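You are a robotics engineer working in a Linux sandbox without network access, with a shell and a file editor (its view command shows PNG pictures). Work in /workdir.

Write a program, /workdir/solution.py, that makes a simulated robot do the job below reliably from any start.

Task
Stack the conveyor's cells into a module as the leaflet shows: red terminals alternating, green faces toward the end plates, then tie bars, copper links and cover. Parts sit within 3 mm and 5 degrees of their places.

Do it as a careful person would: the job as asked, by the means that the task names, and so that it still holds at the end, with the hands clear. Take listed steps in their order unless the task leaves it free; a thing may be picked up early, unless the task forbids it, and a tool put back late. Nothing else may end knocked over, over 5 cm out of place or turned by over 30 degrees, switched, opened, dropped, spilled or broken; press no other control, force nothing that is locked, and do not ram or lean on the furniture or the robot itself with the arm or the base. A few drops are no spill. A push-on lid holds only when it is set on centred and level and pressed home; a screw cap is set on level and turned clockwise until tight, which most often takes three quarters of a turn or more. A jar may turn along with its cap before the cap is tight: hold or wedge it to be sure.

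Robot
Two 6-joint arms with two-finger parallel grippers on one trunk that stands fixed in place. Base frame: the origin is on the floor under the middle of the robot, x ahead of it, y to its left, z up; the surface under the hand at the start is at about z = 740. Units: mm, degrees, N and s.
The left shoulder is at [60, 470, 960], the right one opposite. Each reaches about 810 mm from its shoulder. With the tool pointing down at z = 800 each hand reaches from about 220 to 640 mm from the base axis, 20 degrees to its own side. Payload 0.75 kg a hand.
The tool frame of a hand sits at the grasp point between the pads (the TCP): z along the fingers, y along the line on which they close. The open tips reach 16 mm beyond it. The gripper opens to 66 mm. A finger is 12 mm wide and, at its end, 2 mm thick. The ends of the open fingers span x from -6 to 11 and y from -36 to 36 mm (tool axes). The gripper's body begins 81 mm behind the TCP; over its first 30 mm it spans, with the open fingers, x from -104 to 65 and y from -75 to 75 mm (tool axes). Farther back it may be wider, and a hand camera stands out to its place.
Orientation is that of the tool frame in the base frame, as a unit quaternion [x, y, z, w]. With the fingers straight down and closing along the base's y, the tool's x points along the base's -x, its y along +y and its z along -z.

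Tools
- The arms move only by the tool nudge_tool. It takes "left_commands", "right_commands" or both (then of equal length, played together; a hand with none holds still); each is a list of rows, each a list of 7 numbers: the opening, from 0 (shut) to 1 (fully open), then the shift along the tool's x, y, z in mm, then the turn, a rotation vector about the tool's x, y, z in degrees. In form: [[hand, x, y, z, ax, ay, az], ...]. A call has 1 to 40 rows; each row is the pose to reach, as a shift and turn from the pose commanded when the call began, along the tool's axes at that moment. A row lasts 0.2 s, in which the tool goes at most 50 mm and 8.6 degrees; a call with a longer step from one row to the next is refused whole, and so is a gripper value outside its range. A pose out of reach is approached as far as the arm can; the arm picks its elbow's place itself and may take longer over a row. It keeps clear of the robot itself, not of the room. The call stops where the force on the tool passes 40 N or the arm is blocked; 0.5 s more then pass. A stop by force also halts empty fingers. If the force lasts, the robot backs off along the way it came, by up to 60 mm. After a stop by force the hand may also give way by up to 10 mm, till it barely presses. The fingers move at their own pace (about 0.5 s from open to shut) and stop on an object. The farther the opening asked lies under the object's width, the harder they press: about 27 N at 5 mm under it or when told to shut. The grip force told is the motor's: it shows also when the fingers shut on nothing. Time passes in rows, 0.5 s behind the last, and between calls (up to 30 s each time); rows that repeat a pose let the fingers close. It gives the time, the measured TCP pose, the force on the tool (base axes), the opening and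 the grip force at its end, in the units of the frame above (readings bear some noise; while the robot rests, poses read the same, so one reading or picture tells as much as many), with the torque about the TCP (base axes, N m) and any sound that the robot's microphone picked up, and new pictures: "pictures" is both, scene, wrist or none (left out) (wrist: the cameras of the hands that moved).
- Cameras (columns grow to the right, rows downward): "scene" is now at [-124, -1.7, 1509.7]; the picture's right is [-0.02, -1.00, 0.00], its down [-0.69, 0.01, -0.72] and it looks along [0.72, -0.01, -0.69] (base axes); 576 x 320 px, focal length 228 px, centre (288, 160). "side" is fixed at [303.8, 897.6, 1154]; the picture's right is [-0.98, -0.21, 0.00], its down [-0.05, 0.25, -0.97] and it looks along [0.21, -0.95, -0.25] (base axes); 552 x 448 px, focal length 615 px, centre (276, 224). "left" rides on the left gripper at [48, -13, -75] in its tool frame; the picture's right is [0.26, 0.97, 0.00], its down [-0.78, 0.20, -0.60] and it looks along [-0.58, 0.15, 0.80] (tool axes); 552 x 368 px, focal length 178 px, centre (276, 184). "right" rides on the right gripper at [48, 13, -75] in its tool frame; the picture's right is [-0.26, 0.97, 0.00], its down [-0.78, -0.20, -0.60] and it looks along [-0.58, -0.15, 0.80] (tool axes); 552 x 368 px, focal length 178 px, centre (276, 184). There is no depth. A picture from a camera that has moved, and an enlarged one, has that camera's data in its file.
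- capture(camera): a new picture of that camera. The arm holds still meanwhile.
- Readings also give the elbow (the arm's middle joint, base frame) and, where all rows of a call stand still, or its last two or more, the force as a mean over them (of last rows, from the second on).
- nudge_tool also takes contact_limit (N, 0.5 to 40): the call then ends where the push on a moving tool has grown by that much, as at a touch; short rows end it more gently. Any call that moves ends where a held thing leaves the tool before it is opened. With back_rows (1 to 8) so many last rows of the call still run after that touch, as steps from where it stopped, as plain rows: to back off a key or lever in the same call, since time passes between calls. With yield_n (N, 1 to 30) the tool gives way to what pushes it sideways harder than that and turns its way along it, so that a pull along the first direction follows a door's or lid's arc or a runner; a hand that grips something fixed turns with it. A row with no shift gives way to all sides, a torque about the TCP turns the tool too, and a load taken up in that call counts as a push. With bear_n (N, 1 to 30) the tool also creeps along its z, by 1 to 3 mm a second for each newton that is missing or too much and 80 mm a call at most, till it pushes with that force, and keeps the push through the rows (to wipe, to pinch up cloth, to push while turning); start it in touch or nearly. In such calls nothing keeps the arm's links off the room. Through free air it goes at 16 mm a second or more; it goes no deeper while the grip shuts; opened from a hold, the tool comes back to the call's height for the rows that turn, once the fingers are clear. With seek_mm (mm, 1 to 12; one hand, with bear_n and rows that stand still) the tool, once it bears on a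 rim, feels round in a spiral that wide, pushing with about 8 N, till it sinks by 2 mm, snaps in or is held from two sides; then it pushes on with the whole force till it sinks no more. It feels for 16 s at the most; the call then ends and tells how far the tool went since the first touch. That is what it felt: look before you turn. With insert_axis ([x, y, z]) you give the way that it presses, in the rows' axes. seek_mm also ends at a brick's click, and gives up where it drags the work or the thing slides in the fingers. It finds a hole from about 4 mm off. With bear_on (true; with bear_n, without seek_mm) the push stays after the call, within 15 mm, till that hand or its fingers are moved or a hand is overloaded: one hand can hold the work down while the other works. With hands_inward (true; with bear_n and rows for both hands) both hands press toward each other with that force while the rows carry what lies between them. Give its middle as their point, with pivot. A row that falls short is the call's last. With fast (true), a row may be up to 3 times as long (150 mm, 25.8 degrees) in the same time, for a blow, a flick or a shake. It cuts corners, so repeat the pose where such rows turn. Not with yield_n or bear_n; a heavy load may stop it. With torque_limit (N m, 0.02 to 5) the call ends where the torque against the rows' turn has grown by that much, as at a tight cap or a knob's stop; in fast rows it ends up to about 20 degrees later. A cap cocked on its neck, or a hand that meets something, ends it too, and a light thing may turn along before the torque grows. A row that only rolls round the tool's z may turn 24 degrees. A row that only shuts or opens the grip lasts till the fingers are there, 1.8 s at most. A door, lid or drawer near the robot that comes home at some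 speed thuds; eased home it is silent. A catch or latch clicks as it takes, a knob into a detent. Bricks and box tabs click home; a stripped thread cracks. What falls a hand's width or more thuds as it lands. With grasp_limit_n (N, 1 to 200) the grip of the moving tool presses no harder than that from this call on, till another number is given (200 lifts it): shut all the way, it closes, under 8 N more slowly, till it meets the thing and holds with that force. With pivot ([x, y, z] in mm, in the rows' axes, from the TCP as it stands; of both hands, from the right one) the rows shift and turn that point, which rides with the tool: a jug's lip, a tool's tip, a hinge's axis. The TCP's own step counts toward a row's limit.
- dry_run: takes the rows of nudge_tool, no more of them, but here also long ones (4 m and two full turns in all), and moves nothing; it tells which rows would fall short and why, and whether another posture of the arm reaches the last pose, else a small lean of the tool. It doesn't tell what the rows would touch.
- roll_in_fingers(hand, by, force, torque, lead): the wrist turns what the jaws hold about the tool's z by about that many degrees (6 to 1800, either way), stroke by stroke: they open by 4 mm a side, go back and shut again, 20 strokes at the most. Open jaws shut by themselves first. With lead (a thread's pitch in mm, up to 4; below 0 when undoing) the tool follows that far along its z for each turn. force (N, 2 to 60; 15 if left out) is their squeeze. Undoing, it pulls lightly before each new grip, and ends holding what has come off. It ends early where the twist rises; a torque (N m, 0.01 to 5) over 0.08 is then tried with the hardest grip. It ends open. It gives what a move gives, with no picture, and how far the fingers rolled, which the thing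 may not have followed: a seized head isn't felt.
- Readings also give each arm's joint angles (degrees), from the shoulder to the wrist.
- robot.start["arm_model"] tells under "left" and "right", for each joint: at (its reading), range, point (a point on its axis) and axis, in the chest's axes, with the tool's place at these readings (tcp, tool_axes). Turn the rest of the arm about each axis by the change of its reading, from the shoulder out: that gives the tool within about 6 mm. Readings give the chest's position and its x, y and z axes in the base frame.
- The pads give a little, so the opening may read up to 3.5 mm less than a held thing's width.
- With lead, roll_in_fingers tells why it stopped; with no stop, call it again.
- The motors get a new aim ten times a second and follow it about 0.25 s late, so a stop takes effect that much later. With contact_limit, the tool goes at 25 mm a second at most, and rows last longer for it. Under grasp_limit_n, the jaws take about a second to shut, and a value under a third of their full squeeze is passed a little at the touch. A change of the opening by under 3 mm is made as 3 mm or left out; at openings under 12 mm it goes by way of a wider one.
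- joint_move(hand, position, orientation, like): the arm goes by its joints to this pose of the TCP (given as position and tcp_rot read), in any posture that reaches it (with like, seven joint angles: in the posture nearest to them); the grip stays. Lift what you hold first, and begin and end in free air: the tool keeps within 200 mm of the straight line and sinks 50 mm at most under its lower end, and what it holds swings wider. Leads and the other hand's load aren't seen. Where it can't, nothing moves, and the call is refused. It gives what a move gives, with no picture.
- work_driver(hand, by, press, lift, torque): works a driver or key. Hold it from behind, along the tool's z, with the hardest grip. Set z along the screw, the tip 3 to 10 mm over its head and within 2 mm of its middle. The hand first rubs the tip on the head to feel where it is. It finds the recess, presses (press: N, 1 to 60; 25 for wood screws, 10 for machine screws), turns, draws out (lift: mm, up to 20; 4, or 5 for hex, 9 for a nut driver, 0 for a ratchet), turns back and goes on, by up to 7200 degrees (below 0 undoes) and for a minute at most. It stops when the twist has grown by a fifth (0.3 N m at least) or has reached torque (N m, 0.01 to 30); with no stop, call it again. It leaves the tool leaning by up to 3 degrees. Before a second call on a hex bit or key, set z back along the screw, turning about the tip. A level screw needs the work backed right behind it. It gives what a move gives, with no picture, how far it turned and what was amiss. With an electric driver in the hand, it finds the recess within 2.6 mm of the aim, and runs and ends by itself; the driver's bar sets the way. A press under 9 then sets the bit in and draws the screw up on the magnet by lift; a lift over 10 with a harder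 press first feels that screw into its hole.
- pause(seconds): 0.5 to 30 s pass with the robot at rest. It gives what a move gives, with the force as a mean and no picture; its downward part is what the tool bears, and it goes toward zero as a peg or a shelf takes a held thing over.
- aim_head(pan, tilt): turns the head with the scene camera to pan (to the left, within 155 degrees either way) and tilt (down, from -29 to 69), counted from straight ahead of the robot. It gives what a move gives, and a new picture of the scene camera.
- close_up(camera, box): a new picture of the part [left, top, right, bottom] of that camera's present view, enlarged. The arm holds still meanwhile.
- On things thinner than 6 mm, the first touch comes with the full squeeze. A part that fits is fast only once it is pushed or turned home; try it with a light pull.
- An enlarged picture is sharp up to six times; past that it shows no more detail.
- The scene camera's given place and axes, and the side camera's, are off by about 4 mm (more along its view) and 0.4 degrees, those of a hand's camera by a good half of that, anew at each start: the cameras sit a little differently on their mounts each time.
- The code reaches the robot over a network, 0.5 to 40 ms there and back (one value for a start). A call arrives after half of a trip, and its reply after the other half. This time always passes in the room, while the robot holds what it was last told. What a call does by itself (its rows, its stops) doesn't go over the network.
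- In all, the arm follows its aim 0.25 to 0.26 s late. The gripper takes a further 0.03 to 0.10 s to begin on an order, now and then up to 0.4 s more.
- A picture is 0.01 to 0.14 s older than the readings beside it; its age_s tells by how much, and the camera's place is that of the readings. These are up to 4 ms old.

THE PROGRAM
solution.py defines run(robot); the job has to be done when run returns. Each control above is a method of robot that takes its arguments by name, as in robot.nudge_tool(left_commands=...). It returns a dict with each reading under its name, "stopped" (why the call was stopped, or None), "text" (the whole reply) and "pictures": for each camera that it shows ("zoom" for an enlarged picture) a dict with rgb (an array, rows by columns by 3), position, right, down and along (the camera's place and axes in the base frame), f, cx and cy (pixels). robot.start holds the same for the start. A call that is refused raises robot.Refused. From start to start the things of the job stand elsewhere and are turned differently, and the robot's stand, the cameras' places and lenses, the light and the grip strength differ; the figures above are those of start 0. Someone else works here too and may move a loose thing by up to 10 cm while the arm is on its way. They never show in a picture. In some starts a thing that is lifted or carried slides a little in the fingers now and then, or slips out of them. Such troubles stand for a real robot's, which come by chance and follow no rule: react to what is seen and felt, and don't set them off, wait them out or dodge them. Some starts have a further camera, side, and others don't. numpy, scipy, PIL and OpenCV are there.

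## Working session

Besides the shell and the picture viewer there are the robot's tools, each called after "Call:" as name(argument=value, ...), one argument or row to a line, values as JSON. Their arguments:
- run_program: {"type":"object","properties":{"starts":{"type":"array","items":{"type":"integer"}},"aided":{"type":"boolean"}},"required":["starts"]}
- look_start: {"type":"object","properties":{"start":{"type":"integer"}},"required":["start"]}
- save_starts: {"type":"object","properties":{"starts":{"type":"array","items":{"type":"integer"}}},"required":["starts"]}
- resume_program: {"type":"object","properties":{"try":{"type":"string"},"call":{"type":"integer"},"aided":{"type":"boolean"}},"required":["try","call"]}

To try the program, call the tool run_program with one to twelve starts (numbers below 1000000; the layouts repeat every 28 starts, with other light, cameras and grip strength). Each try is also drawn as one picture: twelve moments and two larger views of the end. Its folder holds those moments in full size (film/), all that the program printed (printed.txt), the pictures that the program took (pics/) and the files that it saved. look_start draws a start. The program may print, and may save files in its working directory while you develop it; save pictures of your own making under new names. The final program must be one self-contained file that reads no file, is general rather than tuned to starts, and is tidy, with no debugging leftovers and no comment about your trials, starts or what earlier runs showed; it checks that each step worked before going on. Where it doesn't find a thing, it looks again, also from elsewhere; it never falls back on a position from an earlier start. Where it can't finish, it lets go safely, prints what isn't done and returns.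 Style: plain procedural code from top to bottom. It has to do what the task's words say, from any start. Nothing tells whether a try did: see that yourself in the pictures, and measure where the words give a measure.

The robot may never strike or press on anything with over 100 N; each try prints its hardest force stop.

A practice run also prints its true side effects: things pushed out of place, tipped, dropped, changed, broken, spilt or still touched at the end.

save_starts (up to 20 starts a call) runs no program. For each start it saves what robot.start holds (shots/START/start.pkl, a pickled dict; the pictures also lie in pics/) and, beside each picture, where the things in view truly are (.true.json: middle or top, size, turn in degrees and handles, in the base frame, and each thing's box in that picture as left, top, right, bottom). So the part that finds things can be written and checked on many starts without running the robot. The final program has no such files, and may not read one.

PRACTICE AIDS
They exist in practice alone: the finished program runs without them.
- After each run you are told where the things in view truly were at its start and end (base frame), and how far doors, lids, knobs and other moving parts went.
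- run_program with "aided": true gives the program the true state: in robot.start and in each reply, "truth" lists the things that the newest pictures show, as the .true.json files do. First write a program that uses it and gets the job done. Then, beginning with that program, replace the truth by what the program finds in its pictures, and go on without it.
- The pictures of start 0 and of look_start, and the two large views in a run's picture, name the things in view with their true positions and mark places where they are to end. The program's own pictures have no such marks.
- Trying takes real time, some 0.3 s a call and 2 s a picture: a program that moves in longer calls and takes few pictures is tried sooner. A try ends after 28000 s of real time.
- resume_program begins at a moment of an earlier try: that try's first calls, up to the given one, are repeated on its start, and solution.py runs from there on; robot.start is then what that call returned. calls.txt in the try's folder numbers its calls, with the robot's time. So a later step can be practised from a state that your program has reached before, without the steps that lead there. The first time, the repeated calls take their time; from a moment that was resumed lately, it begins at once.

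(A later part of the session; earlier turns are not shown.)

```bash
cd /workdir && cat see.py && cat offline.py && grep -n "trace\|LOST\|FOUND\|NO PLAN" runs/038_start49/printed.txt
```

```text
from models import *

def colour_maps(pic):
    """How well each pixel shows each of COLOURS, with the table taken as white."""
    if 'maps' not in pic:
        some = pic['smooth'][::4, ::4].reshape(-1, 3)
        some = some[(np.ptp(some, axis=1) < 0.3 * some.max(1)) & (some.max(1) > 60)]
        white = np.median(some[some.sum(1) >= np.median(some.sum(1))], 0) if len(some) > 50 else np.full(3, 180.0)
        r, g, b = np.moveaxis(pic['smooth'] / white, 2, 0)
        top = np.maximum.reduce([r, g, b]) + 0.05

        def above(value, level, soft=0.1):
            return np.clip((value - level) / soft + 0.5, 0, 1)
        warm, pale = (g - b) / top, 1 - above((top - 0.05 - np.minimum.reduce([r, g, b])) / top, 0.3)
        pic['maps'] = np.stack([above((r - g) / top, 0.3) * (1 - above(warm, 0.12)),
                                above((r - b) / top, 0.24) * above(warm, 0.06, 0.06) * above((r - g) / top, 0.08),
                                above((g - r) / top, 0.3) * above(b / g.clip(0.1), 0.75) * above(warm, -0.03),
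                                1 - above(top, 0.36, 0.12), above(top, 0.33) * (1 - above(top, 0.72, 0.2)) * pale,
                                above(warm, 0.08) * above(r / g.clip(0.1), 0.65), above((b - r) / top, 0.3) * above(-warm, 0.05), 1 - above(top, 0.84, 0.12)], 2)
        if 'mask' in pic:
            pic['maps'][pic['mask']] = 0
    return pic['maps']

def colour_at(pics, points, colour, outside=0):
    """The strength of a colour at points in space, by the picture that shows it best."""
    best = outside
    for pic in pics:
        maps, uv = colour_maps(pic), np.rint(project(pic, points)).astype(int)
        inside = ((uv >= 0) & (uv < maps.shape[1::-1])).all(-1)
        best = np.maximum(best, np.where(inside, maps[uv[..., 1] * inside, uv[..., 0] * inside, colour], outside))
    return best

def doubt(pic, T):
    """Covariance of where a thing at T appears, from that of the camera's pose."""
    A = lever(T[:3, 3] - pic['pose'][:3, 3])
    return A @ pic['doubt'] @ A.T

def candidates(pics, kind, level, area, count, others):
    """Upright poses on a level, within an area (lowest and highest corner), at which the kind's marks show best."""
    anchor, seeds = kind.marks[0, :3], []
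    for pic in pics:
        rows, columns = np.nonzero(colour_maps(pic)[..., int(kind.marks[0, 3])] > 0.5)
        pixels = np.c_[columns, rows]
        seeds.append(on_level(pic, pixels[rays(pic, pixels)[:, 2] < -0.2], level + anchor[2]))
    seeds = np.vstack(seeds)
    seeds = seeds[((seeds[:, :2] > area[0]) & (seeds[:, :2] < area[1])).all(1)]
    seeds = seeds[np.unique(np.rint(seeds[:, :2] / 4) @ [1, 1000], return_index=True)[1]]
    seeds = seeds[~hidden(pics[0]['pose'][:3, 3], seeds, [(T, boxes + [[-2], [2]]) for T, boxes in others])]
    found = []
    for yaw in kind.yaws:
        R = turn(yaw * Z)
        score = colour_at(pics, seeds[:, None] + (kind.marks[:, :3] - anchor) @ R.T, kind.marks[:, 3].astype(int)) @ kind.marks[:, 4]
        found.append(np.c_[score, seeds - R @ anchor, np.full(len(seeds), yaw)][score > 0.35])
    found, best = np.vstack(found), []
    while len(found) and len(best) < count:
        top = found[found[:, 0].argmax()]
        best.append((top[0], pose(top[1:4], turn(top[4] * Z))))
        found = found[(np.linalg.norm(found[:, 1:3] - top[1:3], axis=1) > 14) | (np.abs(np.sin(np.radians(found[:, 4] - top[4]))) > 0.4)]
    return best

def part(kind, T, merit=0):
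    return SimpleNamespace(kind=kind, pose=T, merit=merit, fixed=False, moved=False, olive=0, green=False, failures=[])

def upright(T, level):
    return pose(np.r_[T[:2, 3], level], turn(np.degrees(np.arctan2(T[1, 0], T[0, 0])) * Z))

def lean_of(T):
    return np.degrees(np.arccos(min(T[2, 2], 1)))

def tipped(kind, T, angle):
    """A pose tipped by an angle over one of the long edges of the foot."""
    edge = np.multiply.outer(np.copysign(kind.boxes[0, 1, 1], -angle), Y)
    return T @ pose(edge, turn(np.multiply.outer(angle, X))) @ pose(-edge)

def solids(things):
    return [(thing.pose, thing.kind.boxes) for thing in things]

def apart_from(things, *left_out):
    return [thing for thing in things if not any(thing is other for other in left_out)]

def same(kind, A, B):
    """Whether two poses of a kind overlap too much to be two things."""
    return (np.abs(apply(inv(A), B[:3, 3])[:2]) < np.maximum(kind.edges[:, :2].max(0) * [1.2, 1.5], 14)).all()

def detect(pics, kind, level, area, count, known=()):
    """Up to `count` new things of a kind that the pictures show, the surest first."""
    results, others = [], solids(known)
    for score, guess in candidates(pics, kind, level, area, 2 * count + 4, others):
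        if any(thing.kind is kind and same(kind, thing.pose, guess) for thing in known):
            continue
        T, share, _ = fit(pics, looks(kind, guess), guess, doubt(pics[0], guess) + spread((4, 4, 0.5), 0.1, 1.5 * (kind.yaws[1] - kind.yaws[0]) ** 0.7), others)
        if share > kind.share:
            results.append(part(kind, upright(T, level), score * share))
    things = []
    for thing in sorted(results, key=lambda thing: -thing.merit):
        if thing.merit > 0.9 * kind.share and not any(same(kind, other.pose, thing.pose) for other in things):
            things.append(thing)
    return things[:count]

def unexplained(pic, kind, others):
    """A picture with one map: 1 where it shows the skin of a kind, -1 where it doesn't, and 0 where other solids stand."""
    value = 2 * colour_maps(pic)[..., kind.skin].max(2) - 1
    for T, boxes in others:
        for box in boxes:
            cv2.fillConvexPoly(value, cv2.convexHull(project(pic, apply(T, list(product(*box.T)))).clip(-9000, 9000).astype(np.int32)), 0)
    return {**pic, 'maps': value[..., None]}

def coverage(pics, kind, poses):
    """For each pose, the sum of such maps over the faces in view of a kind's first box, counted in its largest faces."""
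    (lo, hi), total = kind.boxes[0], 0
    for axis, side in product(range(3), (0, 1)):
        if (axis, side) != (2, 1) or not kind.hinges:
            points = np.array(list(product(*(np.linspace(a, b, 13)[1::2] if k != axis else [(a, b)[side]] for k, (a, b) in enumerate(zip(lo, hi))))))
            points = (poses[:, :3] @ np.c_[points, np.ones(36)].T).transpose(0, 2, 1)
            facing = np.maximum((unit(pics[0]['pose'][:3, 3] - points[:, 0]) * poses[:, :3, axis]).sum(1) * (2 * side - 1), 0)
            values = np.array([colour_at([pic], points, 0, -2) for pic in pics]).max(0)
            total += facing * np.where(values > -2, values, 0).mean(1) * (hi - lo).min() / (hi - lo)[axis]
    return total
"""offline helpers: job from a run's mark"""
import builtins, pickle, io, time
builtins.LOG=[]; builtins.keep=lambda *a,**k:None; builtins.mark=lambda *a:None
from job import *
from dev import load_run, overlay, save, mont
np.set_printoptions(suppress=True,linewidth=200,precision=2)
KINDS={k.name:k for k in (BASE,CELL,PLATE,BAR,LINK,COVER)}
class Unpk(pickle.Unpickler):
    def persistent_load(s,i): return KINDS.get(i)
def load_job(run,label): return Unpk(io.BytesIO(pickle.load(open(run+'/marks.pkl','rb'))[label][1])).load()
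def show(run,calls,cols=3,sc=0.75,over=True,kinds=None):
    LOG,P=load_run(run); ims=[]
    for p in P:
        if p['call'] in calls:
            im=p['rgb'].copy(); th=[(KINDS[n],T) for n,T in p['things']]
            if over:
                for k,T in th:
                    if kinds is None or k.name in kinds: im=overlay(p,k,T,[(U,j.boxes) for j,U in th if U is not T],im=im)
            ims.append((im,'%s %d'%(p['tag'],p['call'])))
    save('tmp/m.png',mont([i[0] for i in ims],cols,[i[1] for i in ims],sc))
def calls(run): return [(p['tag'][0],p['call']) for p in pickle.load(open(run+'/log.pkl','rb'))[1]]
```

```bash
cd /workdir && grep -n "trace\|LOST\|FOUND\|NO PLAN\|slipped" runs/038_start*/out.txt | cut -c1-200 | head -120; cat a39.py | head -30
```

```text
runs/038_start12/out.txt:416:LOST cell [458.39  92.87 812.5 ]
runs/038_start12/out.txt:422:  trace 0.3 [ 0.52 -0.18] [447.  15. 790.] 1 [460.  93. 790.] 0 [0.08]
runs/038_start12/out.txt:423:  trace 0.3 [0.38 0.54] [396.  82. 790.] 1 [414.  86. 790.] 0 [0.6]
runs/038_start12/out.txt:424:  trace 5 [0.35 0.19] [450.  94. 791.] 5 [460.  93. 790.] 0 [0.08]
runs/038_start12/out.txt:425:  trace 5 [0.36 0.54] [401.  92. 790.] 5 [414.  86. 798.] 0 [0.61]
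runs/038_start12/out.txt:426:  trace 5 [0.36 0.53] [400.  92. 791.] 5 [426.  87. 800.] 8 [0.5]
runs/038_start12/out.txt:427:  trace 5 [0.55 0.62] [381.  91. 806.] 31 [375.  81. 804.] 27 [0.88]
runs/038_start12/out.txt:428:  trace 5 [0.74 0.76] [456.  92. 809.] 90 [447.  91. 811.] 90 [0.78]
runs/038_start12/out.txt:429:  trace 5 [0.67 0.53] [376.  95. 812.] 73 [360.  96. 811.] 80 [0.9]
runs/038_start12/out.txt:430:FOUND cell [456.38  91.59 808.59] 90 [ -3.74  -1.49  11.46  -0.76 -90.1   -0.25]
runs/038_start12/out.txt:437:LOST cell [455.17  90.63 812.  ]
runs/038_start12/out.txt:441:  trace 0.3 [ 0.52 -0.2 ] [447.  15. 790.] 1 [468.  91. 790.] 0 [0.28]
runs/038_start12/out.txt:442:  trace 0.3 [0.39 0.52] [406.  98. 790.] 1 [419.  99. 790.] 0 [0.57]
runs/038_start12/out.txt:443:  trace 5 [0.37 0.3 ] [465. 106. 791.] 16 [468.  91. 790.] 0 [0.28]
runs/038_start12/out.txt:444:  trace 5 [0.34 0.48] [410.  93. 789.] 3 [419.  99. 798.] 0 [0.61]
runs/038_start12/out.txt:445:  trace 5 [0.36 0.47] [433. 108. 797.] 12 [432. 101. 800.] 8 [0.5]
runs/038_start12/out.txt:446:  trace 5 [0.48 0.68] [390. 108. 798.] 57 [381. 109. 806.] 37 [0.89]
runs/038_start12/out.txt:447:  trace 5 [0.74 0.8 ] [468. 100. 811.] 92 [458. 101. 811.] 90 [0.8]
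runs/038_start12/out.txt:448:  trace 5 [0.66 0.69] [382. 110. 823.] 89 [386. 122. 811.] 90 [0.93]
runs/038_start12/out.txt:449:FOUND cell [467.88  99.86 810.79] 92 [ -0.56   8.98  12.04  -6.68 -91.76  -7.39]
runs/038_start12/out.txt:456:LOST cell [466.04  98.77 811.45]
runs/038_start12/out.txt:460:  trace 0.3 [0.81 0.46] [485.  99. 791.] 1 [479.  97. 790.] 0 [0.45]
runs/038_start12/out.txt:461:  trace 0.3 [0.81 0.46] [485.  99. 791.] 1 [481. 102. 790.] 0 [0.42]
runs/038_start12/out.txt:462:  trace 5 [0.78 0.45] [479.  97. 798.] 2 [479.  97. 790.] 0 [0.45]
runs/038_start12/out.txt:463:  trace 5 [0.78 0.45] [479.  97. 798.] 2 [481. 102. 798.] 0 [0.49]
runs/038_start12/out.txt:464:  trace 5 [0.78 0.45] [479.  97. 798.] 2 [478.  95. 800.] 8 [0.43]
runs/038_start12/out.txt:465:  trace 5 [0.78 0.45] [479.  97. 798.] 2 [471. 103. 800.] 9 [0.55]
runs/038_start12/out.txt:466:  trace 5 [0.39 0.4 ] [518. 108. 815.] 87 [517.  94. 811.] 87 [0.48]
runs/038_start12/out.txt:467:  trace 5 [0.5 0.3] [414. 106. 875.] 96 [413. 105. 878.] 80 [0.37]
runs/038_start12/out.txt:468:FOUND cell [485.09  98.94 790.6 ] 0 [ 6.04  1.95 -7.6  -0.6   0.1  -2.67]
runs/038_start12/out.txt:671:carry: the part has slipped out of the fingers
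runs/038_start12/out.txt:673:LOST cell [605.7   16.97 814.21]
runs/038_start12/out.txt:675:  trace 0.3 [0.92 0.69] [605.  20. 790.] 2 [606.  17. 790.] 0 [0.71]
runs/038_start12/out.txt:676:  trace 0.3 [0.92 0.69] [605.  20. 790.] 2 [603.  17. 790.] 0 [0.71]
runs/038_start12/out.txt:677:  trace 5 [0.85 0.68] [604.  20. 792.] 3 [606.  17. 790.] 0 [0.71]
runs/038_start12/out.txt:678:  trace 5 [0.85 0.68] [604.  20. 792.] 3 [603.  17. 798.] 0 [0.72]
runs/038_start12/out.txt:679:  trace 5 [0.85 0.68] [604.  20. 792.] 3 [605.  16. 808.] 8 [0.62]
runs/038_start12/out.txt:680:  trace 5 [0.58 0.32] [549.  24. 793.] 25 [573.  24. 805.] 32 [0.83]
runs/038_start12/out.txt:681:  trace 5 [0.44 0.67] [631.  20. 832.] 92 [630.  16. 823.] 90 [0.66]
runs/038_start12/out.txt:682:  trace 5 [0.73 0.73] [566.  15. 832.] 105 [572.  10. 823.] 90 [0.78]
runs/038_start12/out.txt:683:FOUND cell [605.19  20.09 790.16] 0 [ -0.51   3.12 -24.04  -0.49   4.38  -0.34]
runs/038_start36/out.txt:725:carry: the part has slipped out of the fingers
runs/038_start36/out.txt:727:LOST tie bar [ 456.46 -457.85  859.6 ]
runs/038_start36/out.txt:729:  trace 0.3 [1.03 1.02] [ 448. -456.  740.] 0 [ 456. -458.  740.] 0 [0.15]
runs/038_start36/out.txt:730:  trace 0.3 [1.03 0.93] [ 448. -456.  740.] 0 [ 448. -452.  740.] 0 [0.98]
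runs/038_start36/out.txt:731:  trace 5 [0.98 0.93] [ 453. -460.  733.] 7 [ 456. -458.  740.] 0 [0.15]
runs/038_start36/out.txt:732:  trace 5 [0.97 0.93] [ 450. -458.  736.] 8 [ 448. -452.  740.] 0 [0.98]
runs/038_start36/out.txt:733:FOUND tie bar [ 447.88 -456.26  739.8 ] 0 [  -8.58    1.59 -119.79   -1.18   -0.4   179.61]
runs/038_start49/out.txt:73:carry: the part has slipped out of the fingers
runs/038_start49/out.txt:75:LOST end plate [ 617.82 -110.71  766.91]
runs/038_start49/out.txt:77:  trace 0.3 [0.99 0.46] [ 619. -113.  740.] 0 [ 618. -111.  740.] 0 [0.46]
runs/038_start49/out.txt:78:  trace 0.3 [0.99 0.46] [ 619. -113.  740.] 0 [ 611. -107.  740.] 0 [0.52]
runs/038_start49/out.txt:79:  trace 5 [0.92 0.46] [ 619. -112.  740.] 0 [ 618. -111.  740.] 0 [0.46]
runs/038_start49/out.txt:80:  trace 5 [0.92 0.47] [ 620. -113.  738.] 0 [ 611. -107.  740.] 0 [0.52]
runs/038_start49/out.txt:81:  trace 5 [0.92 0.46] [ 620. -113.  739.] 0 [614. -96. 741.] 8 [0.52]
runs/038_start49/out.txt:82:  trace 5 [0.75 0.26] [ 579. -109.  736.] 35 [595. -94. 746.] 40 [0.6]
runs/038_start49/out.txt:83:  trace 5 [0.39 0.36] [ 622. -113.  814.] 108 [ 616. -110.  812.] 90 [0.49]
runs/038_start49/out.txt:84:  trace 5 [0.75 0.44] [ 548. -109.  813.] 93 [537. -93. 812.] 81 [0.57]
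runs/038_start49/out.txt:85:FOUND end plate [ 618.98 -112.53  739.9 ] 0 [  1.16  -1.82 -27.02  -0.08  -0.14  -0.62]
runs/038_start49/out.txt:778:carry: the part has slipped out of the fingers
runs/038_start49/out.txt:780:LOST tie bar [ 520.61 -456.89  766.1 ]
runs/038_start49/out.txt:782:  trace 0.3 [1.01 0.77] [ 517. -456.  740.] 1 [ 521. -457.  740.] 0 [0.55]
runs/038_start49/out.txt:783:  trace 0.3 [1.01 0.77] [ 517. -456.  740.] 1 [ 517. -465.  740.] 0 [0.89]
runs/038_start49/out.txt:784:  trace 5 [0.96 0.93] [ 522. -460.  733.] 10 [ 521. -457.  740.] 0 [0.55]
runs/038_start49/out.txt:785:  trace 5 [0.96 1.02] [ 522. -460.  732.] 10 [ 517. -465.  740.] 0 [0.89]
runs/038_start49/out.txt:786:FOUND tie bar [ 522.03 -460.19  732.46] 10 [  1.43  -3.3  -33.64  14.99   2.16 179.29]
runs/038_start49/out.txt:787:NO PLAN tie bar [ 522.03 -460.19  732.46]
runs/038_start51/out.txt:57:carry: the part has slipped out of the fingers
runs/038_start51/out.txt:59:LOST end plate [ 666.45 -225.29  770.  ]
runs/038_start51/out.txt:61:  trace 0.3 [0.99 0.7 ] [ 659. -228.  740.] 0 [ 666. -225.  740.] 0 [0.7]
runs/038_start51/out.txt:62:  trace 0.3 [0.99 0.7 ] [ 659. -228.  740.] 0 [ 684. -229.  740.] 0 [0.74]
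runs/038_start51/out.txt:63:  trace 5 [0.92 0.68] [ 660. -229.  739.] 0 [ 666. -225.  740.] 0 [0.7]
runs/038_start51/out.txt:64:  trace 5 [0.51 0.7 ] [ 678. -225.  754.] 4 [ 684. -229.  755.] 0 [0.74]
runs/038_start51/out.txt:65:  trace 5 [0.58 0.97] [ 664. -232.  755.] 47 [ 668. -226.  756.] 45 [1.01]
runs/038_start51/out.txt:66:  trace 5 [0.52 0.71] [ 692. -240.  762.] 14 [ 692. -224.  769.] 8 [0.65]
runs/038_start51/out.txt:67:  trace 5 [0.6  0.94] [ 620. -226.  774.] 63 [ 637. -241.  778.] 80 [0.92]
runs/038_start51/out.txt:68:  trace 5 [0.51 0.74] [ 672. -194.  805.] 96 [ 684. -201.  809.] 90 [0.74]
runs/038_start51/out.txt:69:FOUND end plate [ 658.94 -228.32  739.82] 0 [ -7.51  -3.03 -30.18  -0.16   0.57   0.18]
runs/038_start51/out.txt:495:carry: the part has slipped out of the fingers
runs/038_start51/out.txt:497:LOST cell [326.67 -43.77 874.69]
runs/038_start51/out.txt:499:  trace 0.3 [0.92 0.44] [309. -47. 740.] 1 [327. -44. 740.] 0 [0.24]
runs/038_start51/out.txt:500:  trace 0.3 [0.92 0.44] [309. -47. 740.] 1 [314. -52. 740.] 0 [0.48]
runs/038_start51/out.txt:501:  trace 5 [0.85 0.44] [309. -47. 740.] 1 [327. -44. 740.] 0 [0.24]
runs/038_start51/out.txt:502:  trace 5 [0.85 0.44] [309. -47. 740.] 1 [314. -52. 740.] 0 [0.48]
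runs/038_start51/out.txt:503:  trace 5 [0.85 0.44] [309. -47. 740.] 1 [322. -44. 742.] 8 [0.37]
runs/038_start51/out.txt:504:  trace 5 [0.85 0.44] [309. -47. 740.] 1 [301. -42. 745.] 24 [0.58]
runs/038_start51/out.txt:505:  trace 5 [0.36 0.23] [324. -49. 766.] 74 [348. -35. 769.] 81 [0.53]
runs/038_start51/out.txt:506:  trace 5 [0.51 0.14] [271. -48. 789.] 97 [272. -53. 790.] 90 [0.45]
runs/038_start51/out.txt:507:FOUND cell [308.99 -47.03 739.92] 0 [ -17.68   -3.26 -134.77    6.18   -5.8    -7.16]
runs/038_start68/out.txt:846:carry: the part has slipped out of the fingers
runs/038_start68/out.txt:848:LOST tie bar [ 446.46 -628.89  769.65]
runs/038_start68/out.txt:850:  trace 0.3 [1.04 0.89] [ 446. -628.  740.] 0 [ 446. -629.  740.] 0 [0.74]
runs/038_start68/out.txt:851:  trace 0.3 [1.04 0.89] [ 446. -628.  740.] 0 [ 446. -632.  740.] 0 [0.9]
runs/038_start68/out.txt:852:  trace 5 [0.98 1.02] [ 448. -631.  736.] 6 [ 446. -629.  740.] 0 [0.74]
runs/038_start68/out.txt:853:  trace 5 [0.98 1.03] [ 449. -631.  736.] 6 [ 446. -632.  740.] 0 [0.9]
runs/038_start68/out.txt:854:FOUND tie bar [ 446.04 -628.11  739.86] 0 [ -0.42   0.78 -29.79   0.22   0.6    1.54]
runs/038_start69/out.txt:272:carry: the part has slipped out of the fingers
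runs/038_start69/out.txt:274:LOST cell [489.1   10.88 846.87]
runs/038_start69/out.txt:276:  trace 0.3 [0.91 0.57] [472.  -9. 764.] 1 [489.  11. 764.] 0 [0.33]
runs/038_start69/out.txt:277:  trace 0.3 [0.91 0.57] [472.  -9. 764.] 1 [478.  -2. 764.] 0 [0.61]
runs/038_start69/out.txt:278:  trace 5 [0.62 0.49] [468. -19. 767.] 13 [489.  11. 764.] 0 [0.33]
runs/038_start69/out.txt:279:  trace 5 [0.85 0.53] [481. -10. 760.] 4 [478.  -2. 764.] 0 [0.61]
runs/038_start69/out.txt:280:  trace 5 [0.85 0.56] [472. -10. 765.] 1 [459.  -7. 769.] 23 [0.67]
runs/038_start69/out.txt:281:  trace 5 [0.85 0.53] [482. -10. 760.] 4 [488.  -3. 766.] 8 [0.51]
runs/038_start69/out.txt:282:  trace 5 [0.52 0.48] [449.  -3. 795.] 101 [437.  -3. 790.] 90 [0.62]
runs/038_start69/out.txt:283:  trace 5 [0.29 0.52] [508. -15. 780.] 75 [521. -14. 790.] 88 [0.63]
runs/038_start69/out.txt:284:FOUND cell [472.27  -9.41 763.96] 0 [-16.83 -20.29 -82.91  12.4   15.06  22.1 ]
"""cases of lost things: first overview after each LOST"""
from offline import *
import re,glob
def cases(run):
    LOG_,P=load_run(run); out=[]; seen=set()
    S=[p for p in P if p['tag']=='scene']
    for k in range(len(S)-2):
        if S[k+2]['call']==S[k]['call']+2 and S[k]['call']>20 and S[k]['call'] not in seen:
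            out.append(S[k:k+3]); seen|={p['call'] for p in S[k:k+3]}
    return out
if __name__=='__main__':
    ims=[]
    for run,k,j in (('034_start75',0,1),('034_start69',1,0),('029_start13',0,0),('032_start36',1,1),('030_start39',0,1),('034_start49',1,0),('032_start51',0,0),('034_start68',0,0)):
        c=cases('runs/'+run); print(run,[g[0]['call'] for g in c])
        ims.append((c[k][j]['rgb'],'%s %d'%(run,c[k][j]['call'])))
    save('tmp/m.png',mont([i[0] for i in ims],2,[i[1] for i in ims],1.0))
```

```bash
cd /workdir && python3 a44.py 038 036 034 | cut -c1-260; cat models.py | head -120
```

```text
034_start46 r1 d0.6 r1.1 o0.1 | r1 d0.6 r1.1 o1.6,0.9 | r1 d0.5 r0.8 o1.3,1.6 | r1 d0.5 r0.3 o0.7,1.0 | r1 d0.2 r-0.5 o-0.9,-0.9 | r1 d0.4 r-0.9 o-1.4,-1.3 | r2 d0.1 r-1.3 o-1.2,-1.1 | l3 d-1.3 r-1.0 o-1.0,-0.2
034_start49 r1 d1.0 r-0.2 o0.8 | r1 d0.2 r-0.6 o-0.1,0.9 | r2 d-0.6 r-1.3 o-1.0,-0.4 | r1 d0.7 r0.7 o-1.1,-0.8 | r1 d-0.1 r-0.2 o-0.5,-1.9 | r3 d-0.1 r-0.1 o-0.3,-0.6
034_start54 r1 d0.7 r-0.0 o0.8 | r1 d0.6 r-0.1 o0.2,1.0 | r1 d0.7 r-1.1 o-0.6,-0.2 | r1 d-0.2 r-1.6 o-1.5,-1.1 | r1 d0.4 r-1.0 o-2.2,-2.3 | r2 d0.2 r-0.6 o-1.4,-2.4 | r1 d0.1 r-0.4 o-0.7,-0.5 | r2 d0.5 r-0.3 o-0.7,-0.4
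034_start60 r1 d0.1 r-0.2 o0.4 | l1 d-0.6 r-0.7 o-0.5,0.2 | l1 d-0.6 r-1.4 o-1.2,-1.0 | l2 d-0.8 r2.1 o-1.3,-0.9 | l1 d-0.1 r1.5 o1.3,0.3 | l1 d-0.9 r1.0 o0.9,1.3 | l1 d-0.7 r0.7 o0.6,0.8 | l1 d-0.2 r-0.3 o-0.7,-0.6
034_start64 r1 d-0.1 r-0.4 o0.5 | r1 d0.2 r0.8 o-0.0,0.7 | r1 d0.7 r0.4 o-0.1,0.2 | r1 d0.3 r-0.5 o-1.1,-0.8 | r1 d-0.3 r-1.4 o-2.5,-2.4 | r2 d-0.8 r-0.4 o-0.6,-1.8 | l1 d-0.1 r-0.9 o-0.4,-0.0 | l2 d-0.9 r-0.8 o-0.8,-0.3
034_start68 r1 d0.6 r3.6 o0.5 | r1 d0.6 r4.0 o1.0 | r1 d0.9 r0.1 o0.1,0.5 | r1 d0.9 r-1.1 o-1.2,-0.7 | r1 d0.3 r-0.6 o-1.2,-0.8 | r1 d-0.1 r-0.8 o-1.2,-0.9 | r1 d0.1 r-1.3 o-1.7,-1.4 | r1 d-0.6 r-1.7 o-1.8,-1.5
034_start69 r1 d0.1 r-0.1 o0.8 | r1 d0.1 r-0.5 o-0.2,0.5 | l1 d0.6 r0.2 o-1.0,-0.6 | l1 d-0.2 r0.3 o-0.4,-0.7 | l1 d-0.5 r0.1 o0.2,0.4 | l1 d-0.6 r-0.8 o-0.7,-0.3 | l1 d0.3 r-1.0 o-0.8,-0.6
034_start75 r3 d0.8 r-0.3 o0.2 | r1 d0.3 r-0.6 o-0.2,0.3 | r1 d0.5 r-0.9 o-0.9,-0.4 | r1 d-0.6 r-1.4 o-1.5,-1.1 | r1 d0.4 r-1.5 o-1.8,-2.1 | r1 d0.2 r-1.4 o-1.8,-2.0
036_start49 r1 d0.7 r0.9 o1.2 | r1 d-0.4 r-0.8 o-0.7,-0.1 | r2 d0.5 r0.9 o0.8,1.3
036_start51 r1 d0.6 r-0.6 o0.3 | r2 d0.1 r-0.4 o0.1,0.5 | r2 d0.4 r0.4 o-0.7,-0.1
036_start68 r1 d0.6 r-0.2 o0.3 | r1 d0.7 r-0.5 o-0.1,0.3 | r3 d3.0 r1.8 o-0.9,-0.5
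036_start69 r1 d0.1 r0.3 o0.3 | l1 d0.6 r1.1 o0.8,1.2 | l2 d0.1 r0.8 o1.0,0.8
038_start12 r1 d-0.8 r0.1 o1.0 | r1 d0.2 r0.1 o0.4,0.8 | r2 d-0.2 r-1.9 o-1.6,-0.9 | r1 d0.7 r0.1 o-0.3,0.1 | r1 d0.8 r-0.5 o-0.9,-0.6 | r1 d0.5 r0.0 o-0.5,-0.2 | r1 d0.1 r-1.4 o-1.8,-1.5 | r1 d0.8 r-1.1 o-1.4,-1.5
038_start13 r1 d0.2 r-1.6 o-0.9 | l2 d0.5 r1.1 o0.3,1.2 | l1 d0.3 r1.0 o0.5,0.7 | l1 d0.6 r1.1 o0.6,0.9 | l1 d0.1 r-0.2 o-0.7,-0.7 | l1 d0.4 r-0.8 o-0.9,-1.1 | l1 d1.0 r-0.8 o-0.8,-0.6 | l1 d0.3 r-1.4 o-1.1,-0.9
038_start36 r2 d-0.0 r0.1 o0.4 | r1 d-0.5 r0.3 o0.1,0.9 | r1 d-0.8 r0.2 o0.2,0.6 | r1 d0.7 r-1.1 o-0.9,-0.3 | l1 d-0.2 r-1.2 o-1.0,-0.8 | l1 d0.5 r-1.7 o-1.9,-1.6 | l1 d0.1 r-1.5 o-2.2,-1.8 | l1 d-0.1 r-2.5 o-2.4,-2.4
038_start39 r2 d-0.4 r1.2 o1.1 | r1 d0.6 r1.2 o0.8,1.6 | r1 d0.1 r-0.8 o-1.2,-1.1 | r2 d0.5 r-0.3 o-0.2,0.1 | r1 d-0.0 r-1.6 o-1.8,-1.8 | r1 d0.3 r-0.2 o-1.3,-1.1 | l1 d-0.9 r-0.2 o-0.5,-0.2 | l1 d0.8 r0.1 o-0.4,-0.2
038_start49 r1 d0.0 r-0.1 o0.8 | r1 d-0.5 r-0.1 o0.2,1.1 | r2 d-0.1 r0.7 o1.1,1.4 | r2 d0.7 r-1.1 o-0.7,-0.2 | l1 d-0.8 r-1.3 o-1.1,-0.9 | l1 d-0.7 r-2.2 o-2.3,-1.9 | l2 d0.1 r-2.4 o-2.2,-2.0 | l1 d-0.3 r-1.1 o-1.2,-0.9
038_start51 r1 d0.6 r1.1 o0.9 | r2 d0.7 r1.4 o0.7,1.1 | r1 d-0.3 r0.2 o-0.2,0.2 | r1 d0.7 r1.2 o0.7,0.3 | r1 d0.1 r-0.0 o-0.3,-0.2 | l2 d-0.4 r-0.2 o0.3,0.4 | l1 d-0.4 r0.5 o1.1,1.3 | l1 d0.8 r0.0 o0.1,0.3
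038_start68 r1 d0.1 r1.8 o0.7 | r3 d0.7 r0.9 o1.0,0.6 | r2 d0.9 r-1.5 o-1.3,-0.9 | r1 d0.1 r0.0 o-0.0,0.2 | r2 d0.7 r0.6 o0.9,1.4 | r1 d-0.1 r-1.3 o-0.9,-0.5 | r2 d-0.5 r-0.7 o-0.3,0.1 | r1 d0.5 r2.5 o-1.2,-0.8
038_start69 r2 d-0.1 r-1.0 o-0.4 | l1 d0.2 r-0.3 o0.2,0.8 | r1 d0.8 r-0.4 o-0.4,-0.1 | l2 d-0.5 r-0.0 o0.0,0.4 | l2 d-0.9 r-1.3 o-1.4,-1.4 | l2 d-0.4 r-1.4 o-1.4,-1.0 | l1 d-0.1 r-1.1 o-1.2,-0.8 | l3 d0.4 r-0.9 o-1.8,-1.5
right 92 down 0.28+-0.52 result -0.15+-1.07 r-d -0.42+-1.03
left 43 down -0.12+-0.56 result -0.42+-1.06 r-d -0.30+-1.15
1 [0.3 0.5 1.2 0.5 nan nan]
2 [0.2 0.2 1.2 0.2 0.8 nan]
3 [ 0.4 -0.1  1.4 -0.4 -0.   0.6]
4 [ 0.2 -0.   1.2 -0.5 -0.2  0.1]
5 [-0.  -0.6  1.1 -0.9 -0.9 -0.7]
6 [-0.1 -0.8  1.4 -1.  -1.  -0.9]
7 [-0.1 -0.9  1.2 -0.9 -0.6 -0.4]
8 [ 0.1 -0.6  1.5 -1.1 -0.8 -0.5]
from vis import *
DARK, LIGHT, RED, BLUE = (-1, -1, -1), (1, 1, 1), (1, -0.7, -0.7), (-1, -0.1, 0.6)
TEAL, GREEN, COPPER, GOLDEN, ORANGE = (-1, 0.65, 0.3), (-1, 0.3, -0.7), (1, 0, -1), (0.3, 1, -1), (1, -0.1, -1)
COLOURS = ['red', 'copper', 'teal', 'dark', 'grey', 'olive', 'blue', 'dim']
TABLE, BELT, FLOOR, RAILS, POSTS, DECK, PITCH, PLATE_Y = 740.0, 790.0, 24.0, 13.2, 39.4, 92.5, 26.87, 117.2

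def span(sign, a, b):
    return min(sign * a, sign * b), max(sign * a, sign * b)

def base_model():
    """The fixture; its origin lies on the table under the middle of the module."""
    boxes = [((-100.8, -148.6, 0), (100.8, 179.2, 15.6)), ((-74.3, -144.6, 15.6), (74.3, 174.6, FLOOR))]
    edges = [box(*boxes[0], ANY, 8, 1, 0.3, True), box(*boxes[1], TEAL, 5, foot=True)]
    for s in (-1, 1):
        x0, x1 = span(s, 74, 83.4)
        for y0, y1 in ((-PLATE_Y + 13.3, PLATE_Y - 13.3), (PLATE_Y + 13.3, 173)):
            boxes.append(((x0, y0, 15.6), (x1, y1, 37.2)))
            edges.append(box(*boxes[-1], GREEN, 5, 1))
        x0, x1 = span(s, 75.4, 97)
        for y in (-PLATE_Y, PLATE_Y):
            boxes.append(((x0, y - 13.3, 15.6), (x1, y + 13.3, 63.4)))
            edges += [box(*boxes[-1], DARK, 2.5, 1.5), rectangle(*span(s, 75.4, 87.5), y - 4.1, y + 4.1, 63.4, DARK, 2.5)]
    for k in range(8):
        corners = [(-83.5, (k - 3.5) * PITCH + y, z) for y, z in ((-8.6, 19.8), (8.6, 19.8), (8.6, 36.5), (-8.6, 36.5))]
        edges.append(patch(corners, -X, (0.3, -1, -0.1) if k % 2 else (1, -0.6, -0.2), 3, 0.6 if k % 2 else 1))
    return np.vstack(edges), np.array(boxes)

def cell_model():
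    """Origin under the middle, x toward the red terminal; a green face is on the side of +y."""
    boxes = [((-73.8, -13.25, 0), (73.8, 13.25, 91.2))]
    edges = [box(*boxes[0], BLUE, 5, 0.3, 0.7, foot=True),
             rectangle(14.35, 32.1, -8.65, 8.65, 91.2, (1, 1, 0.3), 2.5), rectangle(-11.65, 11.65, -7, 7, 91.2, (-1, 0, 0.5), 2.5)]
    for s in (-1, 1):
        x0, x1 = span(s, 39.6, 72.25)
        boxes += [((x0, -12.15, 91.2), (x1, 12.15, 93.5)), ((56 * s - 9.15, -8.8, 93.5), (56 * s + 9.15, 8.8, 95.35)),
                  ((56 * s - 2.9, -2.9, 95.35), (56 * s + 2.9, 2.9, 103.5))]
        edges += [box(*boxes[-3], RED if s > 0 else DARK, 2.5, 0.5, foot=True),
                  box(*boxes[-2], (-0.2, 1, 1) if s > 0 else LIGHT, 2.5, 0.3, foot=True),
                  line((-39, 12.05 * s, 91.2), (39, 12.05 * s, 91.2), s * Y, Z, Z, (1, 0.4, 0.3), 2.5)]
    return np.vstack(edges), np.array(boxes)

def plate_model():
    """Origin under the middle, x along it."""
    boxes = [((-74, -9, 0), (74, 9, DECK)), ((74, -3, 0), (85.7, 3, 60)), ((-85.7, -3, 0), (-74, 3, 60)), ((-11, -4, DECK), (11, 4, 124.6))]
    edges = [box(*boxes[0], ANY, 5, 0.3, 0.7, True), box(*boxes[1], ANY, 4, 1, 0.7, True), box(*boxes[2], ANY, 4, 1, 0.7, True), box(*boxes[3], ANY, 2.5, 2, 0.7)]
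    for s in (-1, 1):
        boxes.append(((26 * s - 2.6, -2.6, DECK), (26 * s + 2.6, 2.6, 108.5)))
        edges += [rod((26 * s, 0, DECK), 3, 14, ANY, 3, weight=0.5), ring(np.array((0, 4 * s, 112.5)), 3.2, DARK, 12, normal=s * Y),
                  rectangle(36.75 * s, 53.45 * s, -6.3, 6.3, DECK, DARK, 2), rectangle(55.7 * s, 70.4 * s, -6.3, 6.3, DECK, DARK, 2),
                  line((-74, 9 * s, DECK), (74, 9 * s, DECK), s * Y, Z, Z, ANY, 5, 0.7)]
    return np.vstack(edges), np.array(boxes)

def bar_model():
    boxes = [((-128, -7.8, 0), (128, 7.8, 10))]
    edges = [box(*boxes[0], DARK, 3, foot=True)] + [ring(np.array((s * 117.2, 0, 10)), 4, ANY, weight=0.5) for s in (-1, 1)]
    return np.vstack(edges), np.array(boxes)

def link_model(colour):
    sheet = box((-24.5, -10, 0), (24.5, 10, 1.6), colour, 1.5, 0.3, foot=True)
    edges = [sheet[np.abs(sheet[:, 0]) > 5]]
    for s in (-1, 1):
        arch = ring(np.array((0, 10 * s, 5.4)), 5, colour, 24, normal=s * Y)
        arch = arch[arch[:, 2] > 5.5]
        arch[:, 12:15], arch[:, 6:9] = arch[:, 6:9], unit(arch[:, 6:9] + s * Y)
        edges += [hole((13.45 * s, 0, 1.6), 4.5, 1.6, colour, 24), arch]
    return np.vstack(edges), np.array([((-4.8, -10, 0), (4.8, 10, 8)), ((-3, -10, 0), (3, 10, 10))])

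def cover_model():
    boxes = [((-40.4, -9.2, 21.1), (40.4, 9.2, 39.5))]
    edges = [box(*boxes[0], ORANGE, 3, 2, foot=True), box((-133.9, -76.2, 20), (133.9, 76.2, 21.1), ORANGE, 5, foot=True),
             rectangle(-130.3, 130.3, -72.6, 72.6, 21.1, (-1, 0.1, 1), 5)]
    for s in (-1, 1):
        for u in (-1, 1):
            (x0, x1), (y0, y1) = span(s, 110.9, 124.5), span(u, 40.4, 76.3)
            boxes.append(((x0, y0, 0), (x1, y1, 18.5)))
            edges.append(box(*boxes[-1], ORANGE, 3, 0.5, 0.7, True))
    return np.vstack(edges), np.array(boxes)

def marks(colour, weight, xs, ys, zs):
    """Points of a part that show a colour, or with a negative weight must not show it."""
    points = list(product(xs, ys, zs))
    return [(*point, COLOURS.index(colour), weight / len(points)) for point in points]

def kind(name, model, share, yaws, skin, *groups, glass=()):
    """A kind of part. A true fit finds at least `share` of its edges; a search starts from the first of its marks.
    Its `boxes` hide what lies behind them, the first in the colours of its `skin`; its `body` also has what can be seen through."""
    edges, boxes = model
    return SimpleNamespace(name=name, edges=edges, boxes=boxes, body=np.array([*boxes, *glass]), share=share, yaws=yaws,
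                           skin=[COLOURS.index(colour) for colour in skin], marks=np.vstack(groups))

BASE = kind('base', base_model(), 0.55, np.arange(-30, 31, 3), ['teal'],
            marks('teal', 1, (0, -50, 66), (15, -136, -60, 90, 166), [FLOOR]),
            marks('teal', -1, (0, -50, 66), (-154, 186), [FLOOR]), marks('teal', -1, (-88, 100), (-60, 15, 90), [FLOOR]))
CELL = kind('cell', cell_model(), 0.45, np.arange(0, 360, 5), ['blue', 'olive', 'red'],
            marks('red', 0.5, (69, 43), (0, -9, 9), [93.5]), marks('dark', 0.5, (-69, -43), (0, -9, 9), [93.5]),
            marks('dark', -1, (-30, -15, 0), (-6, 6), [91.2]), marks('red', -1, (30, 0, -30), [0], [91.2]))
PLATE = kind('end plate', plate_model(), 0.65, np.arange(0, 360, 4), ['dim'],
             marks('dark', 0.5, (63, 45, -45, -63), [0], [92]), marks('grey', 0.5, (-64, -32, 0, 32, 64), [0], (15, 45, 75)),
             marks('dark', -1, (-15, 15), [0], (80, 92)), marks('grey', -0.3, (-84, 84), [0], (80, 100)))
BAR = kind('tie bar', bar_model(), 0.78, np.arange(0, 180, 2.5), ['dark'],
           marks('dark', 1, (0, -122, -90, -60, -30, 30, 60, 90, 122), [0], [7]),
           marks('dark', -1, (-100, -50, 0, 50, 100), (-17, 17), [5]), marks('dark', -1, (-138, 138), [0], [5]))
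LINK = kind('copper link', link_model(COPPER), 0.6, np.arange(0, 180, 10), ['copper'],
            marks('copper', 0.2, (0, -6, 6), (0, -6, 6), [3]), marks('copper', 0.8, (-21, -11, 11, 21), (-7, 7), [1.6]),
            marks('copper', -1, (-19, 19), (-16, 16), [1.6]), marks('copper', -1, (-31, 31), (-5, 5), [1.6]))
COVER = kind('cover', cover_model(), 0.6, np.arange(0, 180, 4), ['copper'],
             marks('copper', 0.6, (0, -34, -17, 17, 34), [0], [33.5]), marks('copper', 0.4, (-118, 118), (-58, 58), [9.5]),
             marks('copper', -1, (-56, 56), [0], [27.5]), marks('copper', -1, (-25, 25), (-35, 35), [21.5]),
             glass=[((-133.9, -76.2, 18.5), (133.9, 76.2, 21.1))])
LINK_ON_CELLS = SimpleNamespace(edges=link_model(GOLDEN)[0], boxes=LINK.boxes)

def looks(kind, T):
    """The model of a kind at a pose: over the cells' red and black a link shows other colour steps than over the table."""
    return LINK_ON_CELLS if kind is LINK and T[2, 3] > TABLE + 100 else kind/workdir/a44.py:20: RuntimeWarning: Mean of empty slice
  S=R[R[:,0]==k]; print(k,np.nanmean(S[:,2:],0))
```

```bash
cd /workdir && ls runs/038_start13; tail -40 runs/038_start13/printed.txt | cut -c1-200; ls
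```

```text
calls.txt
film
film.png
log.pkl
marks.pkl
out.txt
pics
printed.txt
solution.py
a.py
a1.py
a10.py
a11.py
a12.py
a12b.py
a13.py
a14.py
a15.py
a16.py
a17.py
a18.py
a19.py
a2.py
a20.py
a21.py
a22.py
a23.py
a24.py
a25.py
a26.py
a27.py
a28.py
a29.py
a3.py
a30.py
a31.py
a32.py
a33.py
a34.py
a35.py
a36.py
a37.py
a38.py
a39.py
a4.py
a40.py
a41.py
a42.py
a43.py
a44.py
a5.py
a6.py
a7.py
a8.py
a9.py
arm.py
ba0.py
ba1.py
bak10
bak10a
bak11
bak5
bak7
bak8
bak9
build.py
cal1.py
cal2.py
dev.py
dry.py
exp_a.py
exp_b.py
exp_c.py
exp_d.py
exp_e.py
exp_f.py
exp_g.py
exp_h.py
fake.py
find.py
g2.py
g_base.py
g_cell.py
g_parts.py
hand.py
harness.py
job.py
kin.py
lint.py
mk
models.py
mont.py
move.py
offline.py
pics
plan.py
plot.py
runs
see.py
shots
sim.py
sim_plan.py
simall.sh
sm.sh
solution.py
start0
sub.py
t1.py
t2.py
tmp
top.py
util.py
vis.py
```

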